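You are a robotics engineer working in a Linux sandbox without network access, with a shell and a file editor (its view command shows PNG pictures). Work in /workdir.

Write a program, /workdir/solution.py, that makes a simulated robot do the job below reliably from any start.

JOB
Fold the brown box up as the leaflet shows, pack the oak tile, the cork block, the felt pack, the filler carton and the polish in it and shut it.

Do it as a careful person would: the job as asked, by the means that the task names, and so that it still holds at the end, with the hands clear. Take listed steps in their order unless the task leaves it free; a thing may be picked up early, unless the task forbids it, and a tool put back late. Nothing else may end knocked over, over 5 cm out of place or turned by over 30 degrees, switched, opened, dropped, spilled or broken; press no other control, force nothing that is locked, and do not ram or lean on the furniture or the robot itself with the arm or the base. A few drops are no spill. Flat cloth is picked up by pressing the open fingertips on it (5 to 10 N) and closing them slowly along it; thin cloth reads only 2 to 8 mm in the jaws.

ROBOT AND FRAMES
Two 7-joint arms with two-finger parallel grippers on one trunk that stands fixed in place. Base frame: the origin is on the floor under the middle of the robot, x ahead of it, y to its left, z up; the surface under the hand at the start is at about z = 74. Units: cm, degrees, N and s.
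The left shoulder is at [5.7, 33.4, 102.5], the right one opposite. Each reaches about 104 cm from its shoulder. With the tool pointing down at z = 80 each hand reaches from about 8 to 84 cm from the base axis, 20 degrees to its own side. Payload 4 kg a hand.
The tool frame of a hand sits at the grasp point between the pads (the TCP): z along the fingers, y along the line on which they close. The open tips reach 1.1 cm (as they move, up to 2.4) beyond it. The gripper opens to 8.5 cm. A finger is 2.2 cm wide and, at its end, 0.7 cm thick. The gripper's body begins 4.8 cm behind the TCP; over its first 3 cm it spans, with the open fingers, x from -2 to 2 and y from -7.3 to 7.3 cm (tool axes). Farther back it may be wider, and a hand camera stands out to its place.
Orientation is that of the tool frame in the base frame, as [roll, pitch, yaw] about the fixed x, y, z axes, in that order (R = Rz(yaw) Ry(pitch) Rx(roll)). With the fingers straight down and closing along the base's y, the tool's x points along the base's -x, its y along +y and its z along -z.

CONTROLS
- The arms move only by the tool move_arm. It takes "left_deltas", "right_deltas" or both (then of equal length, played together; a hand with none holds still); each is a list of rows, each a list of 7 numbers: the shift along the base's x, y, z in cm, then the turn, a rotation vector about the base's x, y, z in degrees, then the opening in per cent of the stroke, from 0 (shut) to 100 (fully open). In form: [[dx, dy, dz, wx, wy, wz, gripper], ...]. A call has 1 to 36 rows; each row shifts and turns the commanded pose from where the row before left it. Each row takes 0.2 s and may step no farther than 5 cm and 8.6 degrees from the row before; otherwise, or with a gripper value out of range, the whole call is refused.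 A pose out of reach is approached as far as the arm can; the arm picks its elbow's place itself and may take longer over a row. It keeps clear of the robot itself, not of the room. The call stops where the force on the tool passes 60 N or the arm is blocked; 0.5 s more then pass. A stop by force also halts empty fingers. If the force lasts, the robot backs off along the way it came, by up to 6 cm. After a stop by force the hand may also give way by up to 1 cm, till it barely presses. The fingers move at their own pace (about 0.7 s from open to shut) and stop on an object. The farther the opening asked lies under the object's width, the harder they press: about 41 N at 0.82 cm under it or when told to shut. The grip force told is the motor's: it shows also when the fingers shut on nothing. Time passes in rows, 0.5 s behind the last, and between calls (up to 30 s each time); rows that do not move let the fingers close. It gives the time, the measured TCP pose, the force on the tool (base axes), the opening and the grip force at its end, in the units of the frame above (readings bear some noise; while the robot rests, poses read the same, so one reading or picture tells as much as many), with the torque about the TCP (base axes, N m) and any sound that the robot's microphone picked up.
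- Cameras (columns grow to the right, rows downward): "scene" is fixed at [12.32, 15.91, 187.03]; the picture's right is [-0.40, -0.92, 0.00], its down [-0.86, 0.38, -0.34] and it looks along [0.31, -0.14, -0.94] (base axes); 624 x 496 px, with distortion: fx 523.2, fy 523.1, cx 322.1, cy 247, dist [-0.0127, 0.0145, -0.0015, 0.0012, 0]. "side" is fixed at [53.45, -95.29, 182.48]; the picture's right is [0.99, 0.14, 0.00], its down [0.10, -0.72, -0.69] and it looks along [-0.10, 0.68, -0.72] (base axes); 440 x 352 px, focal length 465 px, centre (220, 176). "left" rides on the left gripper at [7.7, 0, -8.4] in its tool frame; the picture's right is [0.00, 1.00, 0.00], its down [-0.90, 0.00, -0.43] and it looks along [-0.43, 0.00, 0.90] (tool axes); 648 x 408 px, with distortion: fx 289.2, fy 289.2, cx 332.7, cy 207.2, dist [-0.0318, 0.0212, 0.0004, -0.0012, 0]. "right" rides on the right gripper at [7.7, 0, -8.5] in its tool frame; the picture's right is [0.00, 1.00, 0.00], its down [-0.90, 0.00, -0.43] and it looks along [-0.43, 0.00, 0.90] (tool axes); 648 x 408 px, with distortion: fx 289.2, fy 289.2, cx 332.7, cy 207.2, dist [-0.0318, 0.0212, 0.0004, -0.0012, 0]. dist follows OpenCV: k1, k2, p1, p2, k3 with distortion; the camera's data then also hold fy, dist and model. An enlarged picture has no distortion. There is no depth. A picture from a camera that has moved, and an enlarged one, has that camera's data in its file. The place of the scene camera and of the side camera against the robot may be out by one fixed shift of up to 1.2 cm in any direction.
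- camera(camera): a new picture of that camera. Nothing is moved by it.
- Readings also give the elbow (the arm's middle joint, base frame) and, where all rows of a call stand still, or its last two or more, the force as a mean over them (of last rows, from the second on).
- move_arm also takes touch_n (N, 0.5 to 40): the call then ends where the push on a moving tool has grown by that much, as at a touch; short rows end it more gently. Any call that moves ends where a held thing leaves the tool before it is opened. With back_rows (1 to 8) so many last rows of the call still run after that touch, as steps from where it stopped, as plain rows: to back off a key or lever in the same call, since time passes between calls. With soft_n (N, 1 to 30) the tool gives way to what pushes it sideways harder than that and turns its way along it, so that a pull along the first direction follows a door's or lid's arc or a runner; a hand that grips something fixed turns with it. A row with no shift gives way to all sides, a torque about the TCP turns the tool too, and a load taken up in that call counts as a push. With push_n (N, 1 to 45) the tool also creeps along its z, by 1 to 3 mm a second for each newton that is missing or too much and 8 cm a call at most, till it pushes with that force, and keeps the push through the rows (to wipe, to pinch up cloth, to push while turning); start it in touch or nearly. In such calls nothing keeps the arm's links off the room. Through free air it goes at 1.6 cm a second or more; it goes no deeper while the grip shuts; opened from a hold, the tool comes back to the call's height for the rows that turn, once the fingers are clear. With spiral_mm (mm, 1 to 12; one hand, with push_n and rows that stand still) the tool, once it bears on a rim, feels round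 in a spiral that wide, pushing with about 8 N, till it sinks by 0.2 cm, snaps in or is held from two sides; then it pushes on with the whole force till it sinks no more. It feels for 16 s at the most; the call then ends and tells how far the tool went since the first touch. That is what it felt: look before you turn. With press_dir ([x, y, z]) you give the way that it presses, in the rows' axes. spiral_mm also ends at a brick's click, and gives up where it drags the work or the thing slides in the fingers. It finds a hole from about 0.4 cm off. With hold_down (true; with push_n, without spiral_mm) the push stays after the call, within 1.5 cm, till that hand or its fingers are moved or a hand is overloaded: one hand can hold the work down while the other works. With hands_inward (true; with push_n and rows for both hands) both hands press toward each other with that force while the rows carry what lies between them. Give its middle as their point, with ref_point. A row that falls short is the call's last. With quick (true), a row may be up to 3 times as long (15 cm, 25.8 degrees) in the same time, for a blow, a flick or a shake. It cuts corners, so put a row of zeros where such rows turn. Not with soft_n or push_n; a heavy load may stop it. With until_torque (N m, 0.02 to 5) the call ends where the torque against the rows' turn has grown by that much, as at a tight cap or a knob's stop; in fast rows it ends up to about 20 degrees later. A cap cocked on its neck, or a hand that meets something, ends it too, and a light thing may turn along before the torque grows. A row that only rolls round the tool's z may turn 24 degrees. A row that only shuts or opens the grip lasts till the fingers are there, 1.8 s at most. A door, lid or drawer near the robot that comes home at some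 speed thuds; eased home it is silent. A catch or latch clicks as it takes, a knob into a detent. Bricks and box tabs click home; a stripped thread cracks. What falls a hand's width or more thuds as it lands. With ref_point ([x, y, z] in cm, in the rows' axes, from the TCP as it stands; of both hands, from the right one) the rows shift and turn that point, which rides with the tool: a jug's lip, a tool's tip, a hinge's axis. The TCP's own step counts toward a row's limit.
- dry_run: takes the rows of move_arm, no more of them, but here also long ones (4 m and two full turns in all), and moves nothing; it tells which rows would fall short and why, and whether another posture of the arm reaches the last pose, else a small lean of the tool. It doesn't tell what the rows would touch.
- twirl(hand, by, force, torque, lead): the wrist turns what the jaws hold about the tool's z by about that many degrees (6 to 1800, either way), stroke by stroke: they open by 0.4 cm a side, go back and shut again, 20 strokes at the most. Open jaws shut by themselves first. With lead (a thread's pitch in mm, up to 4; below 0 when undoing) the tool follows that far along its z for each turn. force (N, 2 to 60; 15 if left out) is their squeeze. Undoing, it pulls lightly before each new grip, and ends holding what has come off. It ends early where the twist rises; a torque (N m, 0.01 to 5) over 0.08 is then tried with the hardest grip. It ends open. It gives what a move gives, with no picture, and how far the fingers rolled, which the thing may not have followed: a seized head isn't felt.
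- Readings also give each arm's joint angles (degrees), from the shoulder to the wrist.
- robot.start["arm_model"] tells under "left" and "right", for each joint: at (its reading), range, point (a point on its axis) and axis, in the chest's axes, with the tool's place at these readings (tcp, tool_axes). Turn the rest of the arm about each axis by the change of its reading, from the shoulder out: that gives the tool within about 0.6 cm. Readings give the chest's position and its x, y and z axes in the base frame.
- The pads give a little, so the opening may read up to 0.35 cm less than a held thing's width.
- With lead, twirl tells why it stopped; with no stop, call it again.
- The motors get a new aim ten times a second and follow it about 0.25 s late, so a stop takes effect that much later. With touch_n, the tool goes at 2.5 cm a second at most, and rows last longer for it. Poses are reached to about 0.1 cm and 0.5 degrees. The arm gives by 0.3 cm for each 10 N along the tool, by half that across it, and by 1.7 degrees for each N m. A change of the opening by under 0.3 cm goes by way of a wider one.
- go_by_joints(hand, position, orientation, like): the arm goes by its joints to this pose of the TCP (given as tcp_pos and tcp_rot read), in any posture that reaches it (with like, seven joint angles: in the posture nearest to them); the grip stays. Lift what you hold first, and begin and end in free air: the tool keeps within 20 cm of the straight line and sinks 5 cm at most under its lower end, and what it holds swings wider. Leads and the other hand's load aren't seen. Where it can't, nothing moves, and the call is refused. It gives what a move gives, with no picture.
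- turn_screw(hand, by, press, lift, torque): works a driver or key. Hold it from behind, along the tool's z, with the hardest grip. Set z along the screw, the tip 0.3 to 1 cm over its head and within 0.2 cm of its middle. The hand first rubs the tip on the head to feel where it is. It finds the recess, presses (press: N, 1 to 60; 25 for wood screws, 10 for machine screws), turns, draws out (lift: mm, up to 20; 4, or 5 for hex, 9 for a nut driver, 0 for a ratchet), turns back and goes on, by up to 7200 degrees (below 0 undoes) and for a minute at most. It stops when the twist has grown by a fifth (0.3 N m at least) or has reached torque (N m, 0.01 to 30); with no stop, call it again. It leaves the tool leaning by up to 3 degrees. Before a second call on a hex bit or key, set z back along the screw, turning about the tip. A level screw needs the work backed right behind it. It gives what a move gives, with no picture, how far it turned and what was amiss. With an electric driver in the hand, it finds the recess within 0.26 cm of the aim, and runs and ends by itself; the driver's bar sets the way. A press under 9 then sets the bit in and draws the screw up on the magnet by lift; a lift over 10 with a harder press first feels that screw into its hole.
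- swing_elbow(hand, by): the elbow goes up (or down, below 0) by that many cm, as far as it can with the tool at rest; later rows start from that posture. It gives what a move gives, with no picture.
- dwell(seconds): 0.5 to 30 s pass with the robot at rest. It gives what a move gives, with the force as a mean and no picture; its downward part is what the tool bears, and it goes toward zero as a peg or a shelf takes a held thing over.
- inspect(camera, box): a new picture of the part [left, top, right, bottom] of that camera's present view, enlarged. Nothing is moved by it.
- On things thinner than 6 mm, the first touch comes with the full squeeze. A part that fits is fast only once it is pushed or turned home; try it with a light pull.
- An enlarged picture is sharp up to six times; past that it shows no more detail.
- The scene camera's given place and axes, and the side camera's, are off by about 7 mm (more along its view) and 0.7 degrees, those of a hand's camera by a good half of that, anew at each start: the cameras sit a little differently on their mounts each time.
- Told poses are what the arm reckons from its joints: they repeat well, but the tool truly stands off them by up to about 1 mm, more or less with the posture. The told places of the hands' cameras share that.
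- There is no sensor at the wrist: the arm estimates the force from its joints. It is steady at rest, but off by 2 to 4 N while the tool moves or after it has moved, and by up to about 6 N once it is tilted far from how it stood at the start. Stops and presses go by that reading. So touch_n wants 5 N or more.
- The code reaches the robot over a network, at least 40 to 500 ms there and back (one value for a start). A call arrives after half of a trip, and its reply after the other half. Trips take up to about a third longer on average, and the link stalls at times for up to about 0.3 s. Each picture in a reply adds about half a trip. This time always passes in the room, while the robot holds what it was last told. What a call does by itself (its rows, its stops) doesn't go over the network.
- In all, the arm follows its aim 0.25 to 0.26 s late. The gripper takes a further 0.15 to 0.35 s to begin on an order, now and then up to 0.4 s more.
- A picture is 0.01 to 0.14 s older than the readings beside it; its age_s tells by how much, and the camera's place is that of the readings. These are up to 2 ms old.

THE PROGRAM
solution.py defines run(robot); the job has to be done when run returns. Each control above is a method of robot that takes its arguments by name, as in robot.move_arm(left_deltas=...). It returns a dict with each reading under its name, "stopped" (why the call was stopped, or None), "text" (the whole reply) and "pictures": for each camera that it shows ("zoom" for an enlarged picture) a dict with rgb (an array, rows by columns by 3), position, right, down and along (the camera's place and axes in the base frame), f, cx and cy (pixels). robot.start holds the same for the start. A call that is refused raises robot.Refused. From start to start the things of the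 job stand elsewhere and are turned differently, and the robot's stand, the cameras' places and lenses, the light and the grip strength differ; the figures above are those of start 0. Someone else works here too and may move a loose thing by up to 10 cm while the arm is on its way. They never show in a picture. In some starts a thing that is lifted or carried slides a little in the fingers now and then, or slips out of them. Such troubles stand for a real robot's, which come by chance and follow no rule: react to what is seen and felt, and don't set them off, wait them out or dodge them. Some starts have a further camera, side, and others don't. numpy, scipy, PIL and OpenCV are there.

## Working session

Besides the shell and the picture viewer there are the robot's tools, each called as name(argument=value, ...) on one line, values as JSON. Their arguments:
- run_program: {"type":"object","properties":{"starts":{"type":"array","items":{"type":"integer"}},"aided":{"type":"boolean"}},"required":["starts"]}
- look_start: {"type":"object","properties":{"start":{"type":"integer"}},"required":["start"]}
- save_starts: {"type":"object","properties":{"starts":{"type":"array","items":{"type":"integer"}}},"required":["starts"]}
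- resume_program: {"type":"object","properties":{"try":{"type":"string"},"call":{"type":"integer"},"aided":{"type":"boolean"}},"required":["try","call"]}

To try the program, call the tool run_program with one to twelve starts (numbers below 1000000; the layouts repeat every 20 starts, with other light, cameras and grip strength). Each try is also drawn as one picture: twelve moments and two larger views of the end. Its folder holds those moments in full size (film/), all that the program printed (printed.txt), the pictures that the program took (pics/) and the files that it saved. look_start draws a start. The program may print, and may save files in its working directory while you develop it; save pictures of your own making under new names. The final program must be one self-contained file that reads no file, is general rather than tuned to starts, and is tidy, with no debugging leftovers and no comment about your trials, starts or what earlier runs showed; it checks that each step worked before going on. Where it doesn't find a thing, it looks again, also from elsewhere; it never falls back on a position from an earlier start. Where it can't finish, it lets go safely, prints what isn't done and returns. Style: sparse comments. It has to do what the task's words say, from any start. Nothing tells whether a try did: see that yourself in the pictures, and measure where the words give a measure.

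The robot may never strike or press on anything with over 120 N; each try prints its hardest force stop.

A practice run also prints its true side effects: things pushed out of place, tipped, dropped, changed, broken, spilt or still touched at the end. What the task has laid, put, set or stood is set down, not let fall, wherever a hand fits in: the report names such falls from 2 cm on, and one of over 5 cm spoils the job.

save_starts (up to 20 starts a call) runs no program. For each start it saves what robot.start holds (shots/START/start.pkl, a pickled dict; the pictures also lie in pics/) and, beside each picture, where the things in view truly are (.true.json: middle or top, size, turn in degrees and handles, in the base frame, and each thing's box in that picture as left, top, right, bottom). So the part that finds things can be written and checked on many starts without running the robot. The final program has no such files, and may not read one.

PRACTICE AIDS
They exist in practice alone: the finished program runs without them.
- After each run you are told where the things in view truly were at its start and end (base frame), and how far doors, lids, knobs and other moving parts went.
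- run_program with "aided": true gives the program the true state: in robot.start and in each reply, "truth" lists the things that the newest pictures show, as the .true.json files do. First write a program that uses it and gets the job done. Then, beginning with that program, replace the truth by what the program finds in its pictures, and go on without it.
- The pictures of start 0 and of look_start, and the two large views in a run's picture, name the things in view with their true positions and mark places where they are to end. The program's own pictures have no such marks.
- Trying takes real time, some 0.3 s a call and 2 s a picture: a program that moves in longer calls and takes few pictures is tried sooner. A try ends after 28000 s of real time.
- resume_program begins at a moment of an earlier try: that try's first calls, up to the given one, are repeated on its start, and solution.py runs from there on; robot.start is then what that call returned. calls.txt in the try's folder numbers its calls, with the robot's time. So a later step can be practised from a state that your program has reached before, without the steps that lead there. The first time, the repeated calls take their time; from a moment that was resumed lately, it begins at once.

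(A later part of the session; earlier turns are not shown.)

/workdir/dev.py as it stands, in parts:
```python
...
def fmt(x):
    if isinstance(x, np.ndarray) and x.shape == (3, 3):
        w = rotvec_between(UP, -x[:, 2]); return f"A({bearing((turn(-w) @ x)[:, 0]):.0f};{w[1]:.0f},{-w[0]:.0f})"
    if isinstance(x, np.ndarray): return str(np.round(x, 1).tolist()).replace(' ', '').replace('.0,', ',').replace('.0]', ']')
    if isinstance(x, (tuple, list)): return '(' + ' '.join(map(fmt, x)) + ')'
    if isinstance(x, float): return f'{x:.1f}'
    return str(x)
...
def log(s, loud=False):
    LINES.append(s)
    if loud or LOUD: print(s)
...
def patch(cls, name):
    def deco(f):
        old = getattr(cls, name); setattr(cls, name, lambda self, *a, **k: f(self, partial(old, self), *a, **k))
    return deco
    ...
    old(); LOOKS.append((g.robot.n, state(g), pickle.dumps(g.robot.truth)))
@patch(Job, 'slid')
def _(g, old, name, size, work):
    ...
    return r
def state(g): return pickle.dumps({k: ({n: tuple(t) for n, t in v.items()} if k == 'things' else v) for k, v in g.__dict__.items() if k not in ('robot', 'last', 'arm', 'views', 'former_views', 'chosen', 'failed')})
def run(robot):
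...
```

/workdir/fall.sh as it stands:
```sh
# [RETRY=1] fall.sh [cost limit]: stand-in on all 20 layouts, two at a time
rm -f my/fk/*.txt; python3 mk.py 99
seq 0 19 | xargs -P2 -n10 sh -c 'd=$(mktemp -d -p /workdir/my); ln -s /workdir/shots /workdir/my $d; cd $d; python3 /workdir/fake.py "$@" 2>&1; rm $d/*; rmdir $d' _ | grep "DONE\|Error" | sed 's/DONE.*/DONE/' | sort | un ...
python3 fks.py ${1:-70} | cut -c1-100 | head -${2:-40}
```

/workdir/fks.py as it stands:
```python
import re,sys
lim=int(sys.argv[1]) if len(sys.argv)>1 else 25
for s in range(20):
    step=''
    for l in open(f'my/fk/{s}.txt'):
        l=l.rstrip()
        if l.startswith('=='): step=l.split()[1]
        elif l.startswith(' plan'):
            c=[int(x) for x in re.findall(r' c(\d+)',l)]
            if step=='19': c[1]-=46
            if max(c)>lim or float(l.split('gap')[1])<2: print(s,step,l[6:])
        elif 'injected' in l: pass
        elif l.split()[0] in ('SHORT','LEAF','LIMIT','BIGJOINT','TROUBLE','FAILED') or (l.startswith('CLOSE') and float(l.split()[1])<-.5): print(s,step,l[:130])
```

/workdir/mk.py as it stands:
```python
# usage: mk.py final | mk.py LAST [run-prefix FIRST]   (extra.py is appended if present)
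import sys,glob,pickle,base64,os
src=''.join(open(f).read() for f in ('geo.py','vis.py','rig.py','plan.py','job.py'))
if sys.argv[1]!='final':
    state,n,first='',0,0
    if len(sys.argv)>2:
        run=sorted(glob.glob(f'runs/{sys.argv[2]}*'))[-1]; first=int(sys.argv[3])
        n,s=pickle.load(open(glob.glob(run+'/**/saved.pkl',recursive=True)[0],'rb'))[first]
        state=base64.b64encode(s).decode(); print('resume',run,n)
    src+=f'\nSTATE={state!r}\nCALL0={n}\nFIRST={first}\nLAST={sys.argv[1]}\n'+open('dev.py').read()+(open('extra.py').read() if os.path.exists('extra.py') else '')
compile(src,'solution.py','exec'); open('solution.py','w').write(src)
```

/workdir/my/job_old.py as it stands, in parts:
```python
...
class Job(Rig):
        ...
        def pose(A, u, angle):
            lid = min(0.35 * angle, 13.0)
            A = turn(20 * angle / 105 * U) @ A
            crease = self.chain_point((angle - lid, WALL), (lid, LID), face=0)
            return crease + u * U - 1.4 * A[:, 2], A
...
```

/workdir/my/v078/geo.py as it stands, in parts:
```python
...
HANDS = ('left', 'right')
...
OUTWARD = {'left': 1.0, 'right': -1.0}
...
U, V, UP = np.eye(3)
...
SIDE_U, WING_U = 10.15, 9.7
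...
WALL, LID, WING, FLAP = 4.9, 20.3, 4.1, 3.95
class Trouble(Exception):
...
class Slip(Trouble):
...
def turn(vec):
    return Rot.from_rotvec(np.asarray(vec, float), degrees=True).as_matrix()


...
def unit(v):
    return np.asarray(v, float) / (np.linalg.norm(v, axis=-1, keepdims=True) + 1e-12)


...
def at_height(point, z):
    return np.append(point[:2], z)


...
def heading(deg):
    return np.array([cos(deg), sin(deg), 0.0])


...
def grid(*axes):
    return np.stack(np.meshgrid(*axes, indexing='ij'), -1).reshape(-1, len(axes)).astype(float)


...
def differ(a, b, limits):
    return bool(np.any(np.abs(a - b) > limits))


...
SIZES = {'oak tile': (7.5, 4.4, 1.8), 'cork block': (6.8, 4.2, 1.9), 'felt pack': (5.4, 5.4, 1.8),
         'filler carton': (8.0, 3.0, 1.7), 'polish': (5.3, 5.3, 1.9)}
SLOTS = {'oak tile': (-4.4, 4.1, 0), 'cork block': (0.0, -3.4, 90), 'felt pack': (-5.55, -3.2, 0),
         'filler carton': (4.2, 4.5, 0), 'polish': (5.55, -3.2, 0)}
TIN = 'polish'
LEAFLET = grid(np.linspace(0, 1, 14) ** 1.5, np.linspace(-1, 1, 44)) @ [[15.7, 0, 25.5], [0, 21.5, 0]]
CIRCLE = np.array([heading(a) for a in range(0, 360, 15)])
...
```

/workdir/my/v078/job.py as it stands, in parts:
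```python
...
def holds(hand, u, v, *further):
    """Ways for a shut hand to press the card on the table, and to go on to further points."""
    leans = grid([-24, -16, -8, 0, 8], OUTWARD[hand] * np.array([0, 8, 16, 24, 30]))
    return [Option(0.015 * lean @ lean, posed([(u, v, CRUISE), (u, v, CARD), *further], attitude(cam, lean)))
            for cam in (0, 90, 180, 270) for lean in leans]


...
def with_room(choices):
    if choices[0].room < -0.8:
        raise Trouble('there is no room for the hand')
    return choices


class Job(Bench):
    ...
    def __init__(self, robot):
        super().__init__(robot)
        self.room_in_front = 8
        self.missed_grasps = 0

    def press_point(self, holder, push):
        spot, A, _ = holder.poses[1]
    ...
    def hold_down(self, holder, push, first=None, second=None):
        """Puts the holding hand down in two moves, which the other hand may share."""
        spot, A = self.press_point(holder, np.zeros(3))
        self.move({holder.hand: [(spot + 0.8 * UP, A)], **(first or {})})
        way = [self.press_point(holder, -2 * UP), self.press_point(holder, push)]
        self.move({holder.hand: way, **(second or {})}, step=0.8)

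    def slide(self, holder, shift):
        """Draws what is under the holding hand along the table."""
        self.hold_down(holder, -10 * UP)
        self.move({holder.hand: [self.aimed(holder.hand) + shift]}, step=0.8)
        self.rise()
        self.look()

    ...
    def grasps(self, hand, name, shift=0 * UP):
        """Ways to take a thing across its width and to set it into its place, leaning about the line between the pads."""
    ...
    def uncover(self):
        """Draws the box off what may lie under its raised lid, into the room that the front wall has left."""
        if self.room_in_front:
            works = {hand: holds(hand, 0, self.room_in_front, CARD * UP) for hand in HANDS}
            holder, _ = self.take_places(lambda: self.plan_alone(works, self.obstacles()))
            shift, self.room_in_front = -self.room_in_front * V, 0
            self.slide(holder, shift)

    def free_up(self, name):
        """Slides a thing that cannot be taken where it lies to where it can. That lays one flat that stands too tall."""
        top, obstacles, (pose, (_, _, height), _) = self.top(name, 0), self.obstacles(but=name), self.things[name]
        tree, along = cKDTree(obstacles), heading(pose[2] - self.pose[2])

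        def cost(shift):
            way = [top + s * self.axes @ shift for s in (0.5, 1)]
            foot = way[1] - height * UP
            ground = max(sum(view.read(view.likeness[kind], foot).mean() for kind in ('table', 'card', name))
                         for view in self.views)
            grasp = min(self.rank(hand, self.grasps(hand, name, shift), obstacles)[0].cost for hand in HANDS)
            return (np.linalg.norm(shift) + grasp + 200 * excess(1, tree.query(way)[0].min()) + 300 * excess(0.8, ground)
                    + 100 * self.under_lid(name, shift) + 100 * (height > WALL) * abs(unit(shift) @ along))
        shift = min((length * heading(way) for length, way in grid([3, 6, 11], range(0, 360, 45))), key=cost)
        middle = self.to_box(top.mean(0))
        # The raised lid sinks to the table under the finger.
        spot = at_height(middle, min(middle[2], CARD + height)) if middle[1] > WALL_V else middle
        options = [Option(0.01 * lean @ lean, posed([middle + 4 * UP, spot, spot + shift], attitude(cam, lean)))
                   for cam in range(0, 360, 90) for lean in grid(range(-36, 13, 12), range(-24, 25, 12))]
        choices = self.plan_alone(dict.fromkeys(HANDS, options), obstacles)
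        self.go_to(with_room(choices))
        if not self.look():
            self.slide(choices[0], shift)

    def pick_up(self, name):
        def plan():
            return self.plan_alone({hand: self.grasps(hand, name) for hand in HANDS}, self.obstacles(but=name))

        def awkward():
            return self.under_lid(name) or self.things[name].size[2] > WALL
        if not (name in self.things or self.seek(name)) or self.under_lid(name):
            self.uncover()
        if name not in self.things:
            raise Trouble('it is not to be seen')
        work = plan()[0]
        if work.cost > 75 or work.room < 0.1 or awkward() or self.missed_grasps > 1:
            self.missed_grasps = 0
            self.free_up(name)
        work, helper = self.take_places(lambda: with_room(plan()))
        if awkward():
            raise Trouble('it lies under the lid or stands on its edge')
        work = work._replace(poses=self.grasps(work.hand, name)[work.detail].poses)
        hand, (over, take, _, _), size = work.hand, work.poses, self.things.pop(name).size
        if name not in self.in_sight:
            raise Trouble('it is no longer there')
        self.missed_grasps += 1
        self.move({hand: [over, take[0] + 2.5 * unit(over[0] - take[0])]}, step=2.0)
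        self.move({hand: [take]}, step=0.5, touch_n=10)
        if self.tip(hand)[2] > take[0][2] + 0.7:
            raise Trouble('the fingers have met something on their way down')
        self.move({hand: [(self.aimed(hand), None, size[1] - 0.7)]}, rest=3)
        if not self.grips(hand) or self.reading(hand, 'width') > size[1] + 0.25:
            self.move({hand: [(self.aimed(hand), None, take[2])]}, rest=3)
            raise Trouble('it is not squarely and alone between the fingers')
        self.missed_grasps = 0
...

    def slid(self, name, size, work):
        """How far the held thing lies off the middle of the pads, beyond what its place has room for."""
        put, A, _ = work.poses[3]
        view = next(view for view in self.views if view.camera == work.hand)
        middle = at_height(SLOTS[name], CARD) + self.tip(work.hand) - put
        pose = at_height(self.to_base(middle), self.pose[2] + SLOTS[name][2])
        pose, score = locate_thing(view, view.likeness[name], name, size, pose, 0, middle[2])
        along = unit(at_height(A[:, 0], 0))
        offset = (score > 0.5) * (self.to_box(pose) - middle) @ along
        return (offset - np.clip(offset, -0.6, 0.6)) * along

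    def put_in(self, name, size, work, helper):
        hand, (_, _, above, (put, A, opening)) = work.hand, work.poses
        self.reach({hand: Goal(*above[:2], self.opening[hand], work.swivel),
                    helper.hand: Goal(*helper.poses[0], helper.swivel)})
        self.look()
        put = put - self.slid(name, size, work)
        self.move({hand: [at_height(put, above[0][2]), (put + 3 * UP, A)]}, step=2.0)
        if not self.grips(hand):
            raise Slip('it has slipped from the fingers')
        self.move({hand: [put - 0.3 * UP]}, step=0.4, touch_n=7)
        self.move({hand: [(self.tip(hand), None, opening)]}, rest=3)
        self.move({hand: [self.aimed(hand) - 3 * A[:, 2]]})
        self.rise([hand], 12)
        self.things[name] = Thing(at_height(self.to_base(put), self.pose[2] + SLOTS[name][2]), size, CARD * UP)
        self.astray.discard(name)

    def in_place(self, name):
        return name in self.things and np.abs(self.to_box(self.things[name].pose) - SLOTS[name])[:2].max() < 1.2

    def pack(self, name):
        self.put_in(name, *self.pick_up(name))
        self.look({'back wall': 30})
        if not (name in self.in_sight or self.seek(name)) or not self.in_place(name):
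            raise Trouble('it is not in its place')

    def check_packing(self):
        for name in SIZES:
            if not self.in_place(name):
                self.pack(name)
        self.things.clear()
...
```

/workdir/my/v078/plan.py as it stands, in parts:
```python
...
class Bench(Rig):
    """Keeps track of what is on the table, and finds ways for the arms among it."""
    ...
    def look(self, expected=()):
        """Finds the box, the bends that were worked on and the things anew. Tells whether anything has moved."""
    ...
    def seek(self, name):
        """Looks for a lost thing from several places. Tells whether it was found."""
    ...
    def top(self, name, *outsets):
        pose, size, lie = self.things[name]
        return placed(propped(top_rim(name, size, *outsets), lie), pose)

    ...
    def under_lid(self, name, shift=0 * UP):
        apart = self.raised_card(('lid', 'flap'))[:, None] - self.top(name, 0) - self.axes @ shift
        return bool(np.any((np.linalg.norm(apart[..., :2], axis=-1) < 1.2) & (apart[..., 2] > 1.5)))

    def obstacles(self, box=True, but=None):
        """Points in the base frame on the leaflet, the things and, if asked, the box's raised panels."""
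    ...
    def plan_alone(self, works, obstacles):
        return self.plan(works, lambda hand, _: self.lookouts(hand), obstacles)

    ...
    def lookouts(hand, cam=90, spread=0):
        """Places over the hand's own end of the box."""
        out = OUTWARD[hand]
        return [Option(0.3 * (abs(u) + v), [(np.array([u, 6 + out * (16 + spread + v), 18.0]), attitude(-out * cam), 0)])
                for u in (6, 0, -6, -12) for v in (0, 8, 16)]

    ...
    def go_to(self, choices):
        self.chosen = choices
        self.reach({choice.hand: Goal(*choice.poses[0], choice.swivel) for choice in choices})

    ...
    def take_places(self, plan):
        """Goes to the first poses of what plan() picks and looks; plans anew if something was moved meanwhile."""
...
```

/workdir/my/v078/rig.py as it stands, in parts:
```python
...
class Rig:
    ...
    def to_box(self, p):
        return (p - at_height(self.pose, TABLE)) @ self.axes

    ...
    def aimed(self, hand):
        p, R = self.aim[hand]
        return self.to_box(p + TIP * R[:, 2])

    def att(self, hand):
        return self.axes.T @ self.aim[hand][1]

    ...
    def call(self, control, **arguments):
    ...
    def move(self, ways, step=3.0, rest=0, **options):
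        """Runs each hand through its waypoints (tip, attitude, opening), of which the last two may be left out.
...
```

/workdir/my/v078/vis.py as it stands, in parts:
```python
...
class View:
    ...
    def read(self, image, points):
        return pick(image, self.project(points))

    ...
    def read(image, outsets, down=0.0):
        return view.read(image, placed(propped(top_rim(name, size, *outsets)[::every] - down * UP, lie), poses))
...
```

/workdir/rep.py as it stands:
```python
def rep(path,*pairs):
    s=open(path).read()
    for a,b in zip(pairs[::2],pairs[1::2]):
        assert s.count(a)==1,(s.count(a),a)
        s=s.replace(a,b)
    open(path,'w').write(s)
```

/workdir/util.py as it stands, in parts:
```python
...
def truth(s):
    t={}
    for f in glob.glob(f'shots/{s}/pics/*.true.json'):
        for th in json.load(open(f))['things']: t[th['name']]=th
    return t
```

```bash
cd /workdir && head -20 geo.py && cat > my/e77.py <<'E'
from rep import rep
s=open('job.py').read()
a,b=s.index("    def slid(self"),s.index("    def put_in(")
open('job.py','w').write(s[:a]+s[b:])
rep('job.py',"        put = put - self.slid(name, size, work)\n        self.move({hand: [at_height(put, above[0][2]), (put + 3 * UP, A)]}, step=2.0)",
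 "        self.move({hand: [above[0], (put + 3 * UP, A)]}, step=2.0)")
rep('job.py',"        self.missed_grasps = 0\n\n    def press_point","        self.missed_grasps = dict.fromkeys(SIZES, 0)\n\n    def press_point")
rep('job.py',"""        tree, along = cKDTree(obstacles), heading(pose[2] - self.pose[2])
""","""        tree, along, middle = cKDTree(obstacles), heading(pose[2] - self.pose[2]), self.to_box(top.mean(0))
        inside = np.abs(middle[:2]).max() < SIDE_U - 1
""")
rep('job.py',"""                    + 100 * self.under_lid(name, shift) + 100 * (height > WALL) * abs(unit(shift) @ along))
        shift = min((length * heading(way) for length, way in grid([3, 6, 11], range(0, 360, 45))), key=cost)
        middle = self.to_box(top.mean(0))
""","""                    + 100 * self.under_lid(name, shift) + 100 * (height > WALL) * abs(unit(shift) @ along)
                    - 300 * (inside and self.packed(name, shift)))

        def helps(hand, _):
            if not inside:
                return self.lookouts(hand)
            return [option for u in (-5.5, 0, 5.5) for option in holds(hand, u, 0.7 + 8.5 * OUTWARD[hand])]
        lengths = [2, 4] if inside else [3, 6, 11]
        shift = min((length * heading(way) for length, way in grid(lengths, range(0, 360, 45))), key=cost)
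""")
rep('job.py',"""        choices = self.plan_alone(dict.fromkeys(HANDS, options), obstacles)
        self.go_to(with_room(choices))
        if not self.look():
            self.slide(choices[0], shift)

    def pick_up(self, name):
        def plan():
            return self.plan_alone({hand: self.grasps(hand, name) for hand in HANDS}, self.obstacles(but=name))

        def awkward():
            return self.under_lid(name) or self.things[name].size[2] > WALL
        if not (name in self.things or self.seek(name)) or self.under_lid(name):
            self.uncover()
        if name not in self.things:
            raise Trouble('it is not to be seen')
        work = plan()[0]
        if work.cost > 75 or work.room < 0.1 or awkward() or self.missed_grasps > 1:
            self.missed_grasps = 0
            self.free_up(name)
        work, helper = self.take_places(lambda: with_room(plan()))
        if awkward():
""","""        work, helper = with_room(self.plan(dict.fromkeys(HANDS, options), helps, obstacles))
        self.go_to((work, helper))
        if not self.look():
            if inside and helper.room > -0.5:
                self.hold_down(helper, -20 * UP)
            self.slide(work, shift)

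    def plan_grasp(self, name):
        return self.plan_alone({hand: self.grasps(hand, name) for hand in HANDS}, self.obstacles(but=name))

    def awkward(self, name):
        return self.under_lid(name) or self.things[name].size[2] > WALL

    def hard_to_take(self, name):
        work = self.plan_grasp(name)[0]
        return work.cost > 75 or work.room < 0.1 or self.awkward(name) or self.missed_grasps[name] > 1

    def pick_up(self, name):
        work, helper = self.take_places(lambda: with_room(self.plan_grasp(name)))
        if self.awkward(name):
""")
rep('job.py',"        self.missed_grasps += 1\n","        self.missed_grasps[name] += 1\n")
rep('job.py',"        self.missed_grasps = 0\n        return size","        self.missed_grasps[name] = 0\n        return size")
rep('job.py',"""    def in_place(self, name):
        return name in self.things and np.abs(self.to_box(self.things[name].pose) - SLOTS[name])[:2].max() < 1.2

    def pack(self, name):
        self.put_in(name, *self.pick_up(name))
        self.look({'back wall': 30})
        if not (name in self.in_sight or self.seek(name)) or not self.in_place(name):
            raise Trouble('it is not in its place')

    def check_packing(self):
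        for name in SIZES:
            if not self.in_place(name):
""","""    def packed(self, name, shift=0 * UP, slack=0.3):
        \"\"\"Tells whether a thing lies in the box, out of the way of the lid with its wings and flap.\"\"\"
        return name in self.things and not differ(self.to_box(self.top(name, -slack)) + shift, 0, ROOM)

    def pack(self, name):
        if not (name in self.things or self.seek(name)) or self.under_lid(name):
            self.uncover()
        if name not in self.things:
            raise Trouble('it is not to be seen')
        if not self.packed(name) and self.hard_to_take(name):
            self.missed_grasps[name] = 0
            self.free_up(name)
        if not (self.packed(name) and self.hard_to_take(name)):
            self.put_in(name, *self.pick_up(name))
        self.look({'back wall': 30})
        if not (name in self.in_sight or self.seek(name)) or not self.packed(name):
            raise Trouble('it does not lie properly in the box')

    def check_packing(self):
        for name in SIZES:
            if not self.packed(name, slack=0.8):
""")
rep('geo.py',"TIN = 'polish'\n","ROOM = (9.0, 8.3, WALL)\nTIN = 'polish'\n")
s=open('dev.py').read()
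a,b=s.index("@patch(Job, 'slid')"),s.index("def state(g)")
open('dev.py','w').write(s[:a]+s[b:])
E
PYTHONPATH=. python3 my/e77.py; awk 'length>125' geo.py vis.py rig.py plan.py job.py; grep -n "slid\b\|in_place\|missed_grasps" fake.py fks.py *.py | grep -v "^solution\|^job" | head; grep -n "def move" -A62 rig.py
```

```text
from collections import namedtuple
from contextlib import suppress
from functools import cached_property, partial
from itertools import product

import cv2
import numpy as np
from scipy.optimize import least_squares
from scipy.spatial import cKDTree
from scipy.spatial.transform import Rotation as Rot

HANDS = ('left', 'right')
OTHER = {'left': 'right', 'right': 'left'}
OUTWARD = {'left': 1.0, 'right': -1.0}
TABLE = 74.0

# The box's frame lies on the table under the middle of its floor: U leads away from the robot, V toward the lid.
U, V, UP = np.eye(3)
SIDES = {-1: 'near', 1: 'far'}
CARD = 0.3
fake.py:76:S.Job.slide=slide; S.Job.slid=lambda *a:np.zeros(3)
fake.py:76:S.Job.slide=slide; S.Job.slid=lambda *a:np.zeros(3)
164:    def move(self, ways, step=3.0, rest=0, **options):
165-        """Runs each hand through its waypoints (tip, attitude, opening), of which the last two may be left out.
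166-
167-        Tells whether a touch has ended the move.
168-        """
169-        rows = {hand: [] for hand in ways}
170-        now = {hand: (*self.aim[hand], self.opening[hand]) for hand in ways}
171-        for i in range(max(map(len, ways.values())) + rest):
172-            legs, count = {}, 1
173-            for hand, way in ways.items():
174-                point = way[min(i, len(way) - 1)]
175-                tip, A, opening = ((point if isinstance(point, tuple) else (point,)) + (None, None))[:3]
176-                p0, R0, opening0 = now[hand]
177-                R = R0 if A is None else self.axes @ A
178-                opening = opening0 if opening is None else float(np.clip(opening, 0, STROKE))
179-                now[hand] = self.to_base(tip) - TIP * R[:, 2], R, opening
180-                shift, spin = now[hand][0] - p0, rotvec(R @ R0.T)
181-                count = max(count, int(np.ceil(max(np.linalg.norm(shift) / step, np.linalg.norm(spin) / 8.4))))
182-                legs[hand] = np.append(shift, spin)
183-            for hand in ways:
184-                rows[hand] += [(legs[hand] / count).round(6).tolist() + [100 * now[hand][2] / STROKE]] * count
185-        for k in range(0, max(map(len, rows.values())), 36):
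186-            part = {hand: rows[hand][k:k + 36] for hand in ways}
187-            reply = self.call('move_arm', **{hand + '_deltas': part[hand] for hand in ways}, **options)
188-            self.opening.update({hand: part[hand][-1][6] * STROKE / 100 for hand in ways})
189-            if reply['stopped'] or any('out of reach' in key for key in reply):
190-                self.aim.update({hand: self.measured(hand) for hand in (HANDS if reply['stopped'] else ways)})
191-                if 'left the tool' in str(reply['stopped']):
192-                    raise Slip('it has slipped from the fingers')
193-                if reply['stopped'] and 'touch_n' in options:
194-                    return True
195-                raise Trouble(reply['stopped'] or 'a place is out of reach')
196-        self.aim.update({hand: now[hand][:2] for hand in ways})
197-        return False
198-
199-    def persist(self, ways, **options):
200-        """Moves with card between the fingers, and goes on where the robot takes the card's giving way for a lost grip."""
201-        ends = {hand: ways.get(hand, [(self.aimed(hand), self.att(hand))])[-1:] for hand in HANDS}
202-        for ways in (ways, ends, ends):
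203-            with suppress(Slip):
204-                return self.move(ways, **options)
205-
206-    def wait_until(self, moment):
207-        if moment - self.last['time_s'] > 0.5:
208-            self.call('dwell', seconds=moment - self.last['time_s'])
209-
210-    def go_by_joints(self, hand, tip, A, swivel):
211-        R = self.axes @ A
212-        p = self.to_base(tip) - TIP * R[:, 2]
213-        self.call('go_by_joints', hand=hand, position=p.tolist(), like=self.posture(hand, tip, A, 0, swivel)[0].tolist(),
214-                  orientation=Rot.from_matrix(R).as_euler('xyz', degrees=True).tolist())
215-        self.aim[hand] = p, R
216-
217-    def set_elbow(self, hand, swivel):
218-        """Swings the elbow round in stages, so that the tool hardly leaves its place."""
219-        now = self.swivel(hand)
220-        if abs(swivel - now) > 12:
221-            for stage in np.linspace(now, swivel, int(abs(swivel - now) / 32) + 2)[1:]:
222-                self.go_by_joints(hand, self.aimed(hand), self.att(hand), stage)
223-
224-    def unwind(self, hand):
225-        """Takes the arm to a high posture with all its joints far from their limits."""
226-        ahead = self.to_box(self.arm[hand].shoulder + [40, 0, 2])
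```

```bash
cd /workdir && cat > my/extra_inbox.py <<'E'
_init = Bench.__init__
def init(g, robot):
    _init(g, robot)
    RNG[:] = [np.random.default_rng(int(np.asarray(robot.start['pictures']['scene']['rgb'], int).sum()) if robot.start['pictures'] else 0)]
    if not STATE: TODROP.update(RNG[0].choice(list(SIZES), 2, replace=False))
Bench.__init__ = init
RNG, CARRY, TODROP = [], [], set()
@patch(Job, 'put_in')
def _(g, old, name, size, work, helper):
    CARRY[:] = [name, work.hand]
    try: return old(name, size, work, helper)
    finally: CARRY.clear()
@patch(Rig, 'move')
def _(g, old, ways, step=3.0, rest=0, **o):
    if CARRY and CARRY[0] in TODROP and step == 2.0:
        name, hand = CARRY; TODROP.discard(name); r = RNG[0]
        p = g.aimed(hand) + [r.uniform(-2.5, 2.5), np.sign(SLOTS[name][1]) * r.uniform(-1, 4), 0]
        old({hand: [(p, turn(r.uniform(-25, 25) * UP) @ g.att(hand))]})
        old({hand: [(p, None, g.opening[hand] + 1.2)]}, rest=8)
        g.call('camera', camera='scene'); g.call('camera', camera=hand); t = g.robot.truth[name]
        log(f"DROP #{g.robot.n} {name[:4]} {fmt(g.to_box(t['centre']))} tilt {t['tilt']:.0f}", True)
        raise Slip('x')
    return old(ways, step, rest, **o)
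@patch(Job, 'free_up')
def _(g, old, name):
    t = lambda: fmt(g.to_box(g.robot.truth[name]['centre'])); a, p = t(), g.pose
    try: old(name)
    finally: log(f'FREE #{g.robot.n} {name[:4]} {a} {t()} box{fmt(g.pose - p)}', True)
@patch(Job, 'check_packing')
def _(g, old):
    old(); log('PACKED ' + ' '.join(fmt(g.to_box(g.robot.truth[n]['centre']) - at_height(SLOTS[n], 0)) for n in SIZES), True)
E
rm -f extra.py; time sh fall.sh 200 6; cp my/extra_inbox.py extra.py; python3 mk.py 99
```

```text
     20 DONE
4 5 LEAF 0.4
5 0 BIGJOINT 86
5 4 l c25 [-16.1,-12.4,6]A(180;4,-8) sw32 r9.0 + r c19 [6,-3,9]A(-0;8,-16) sw52 r0.5 gap1.7
5 19 BIGJOINT 71
8 19 LIMIT {'r7'}
8 19 LIMIT {'r7'}
real	5m10.920s
user	9m18.714s
sys	0m4.605s
```

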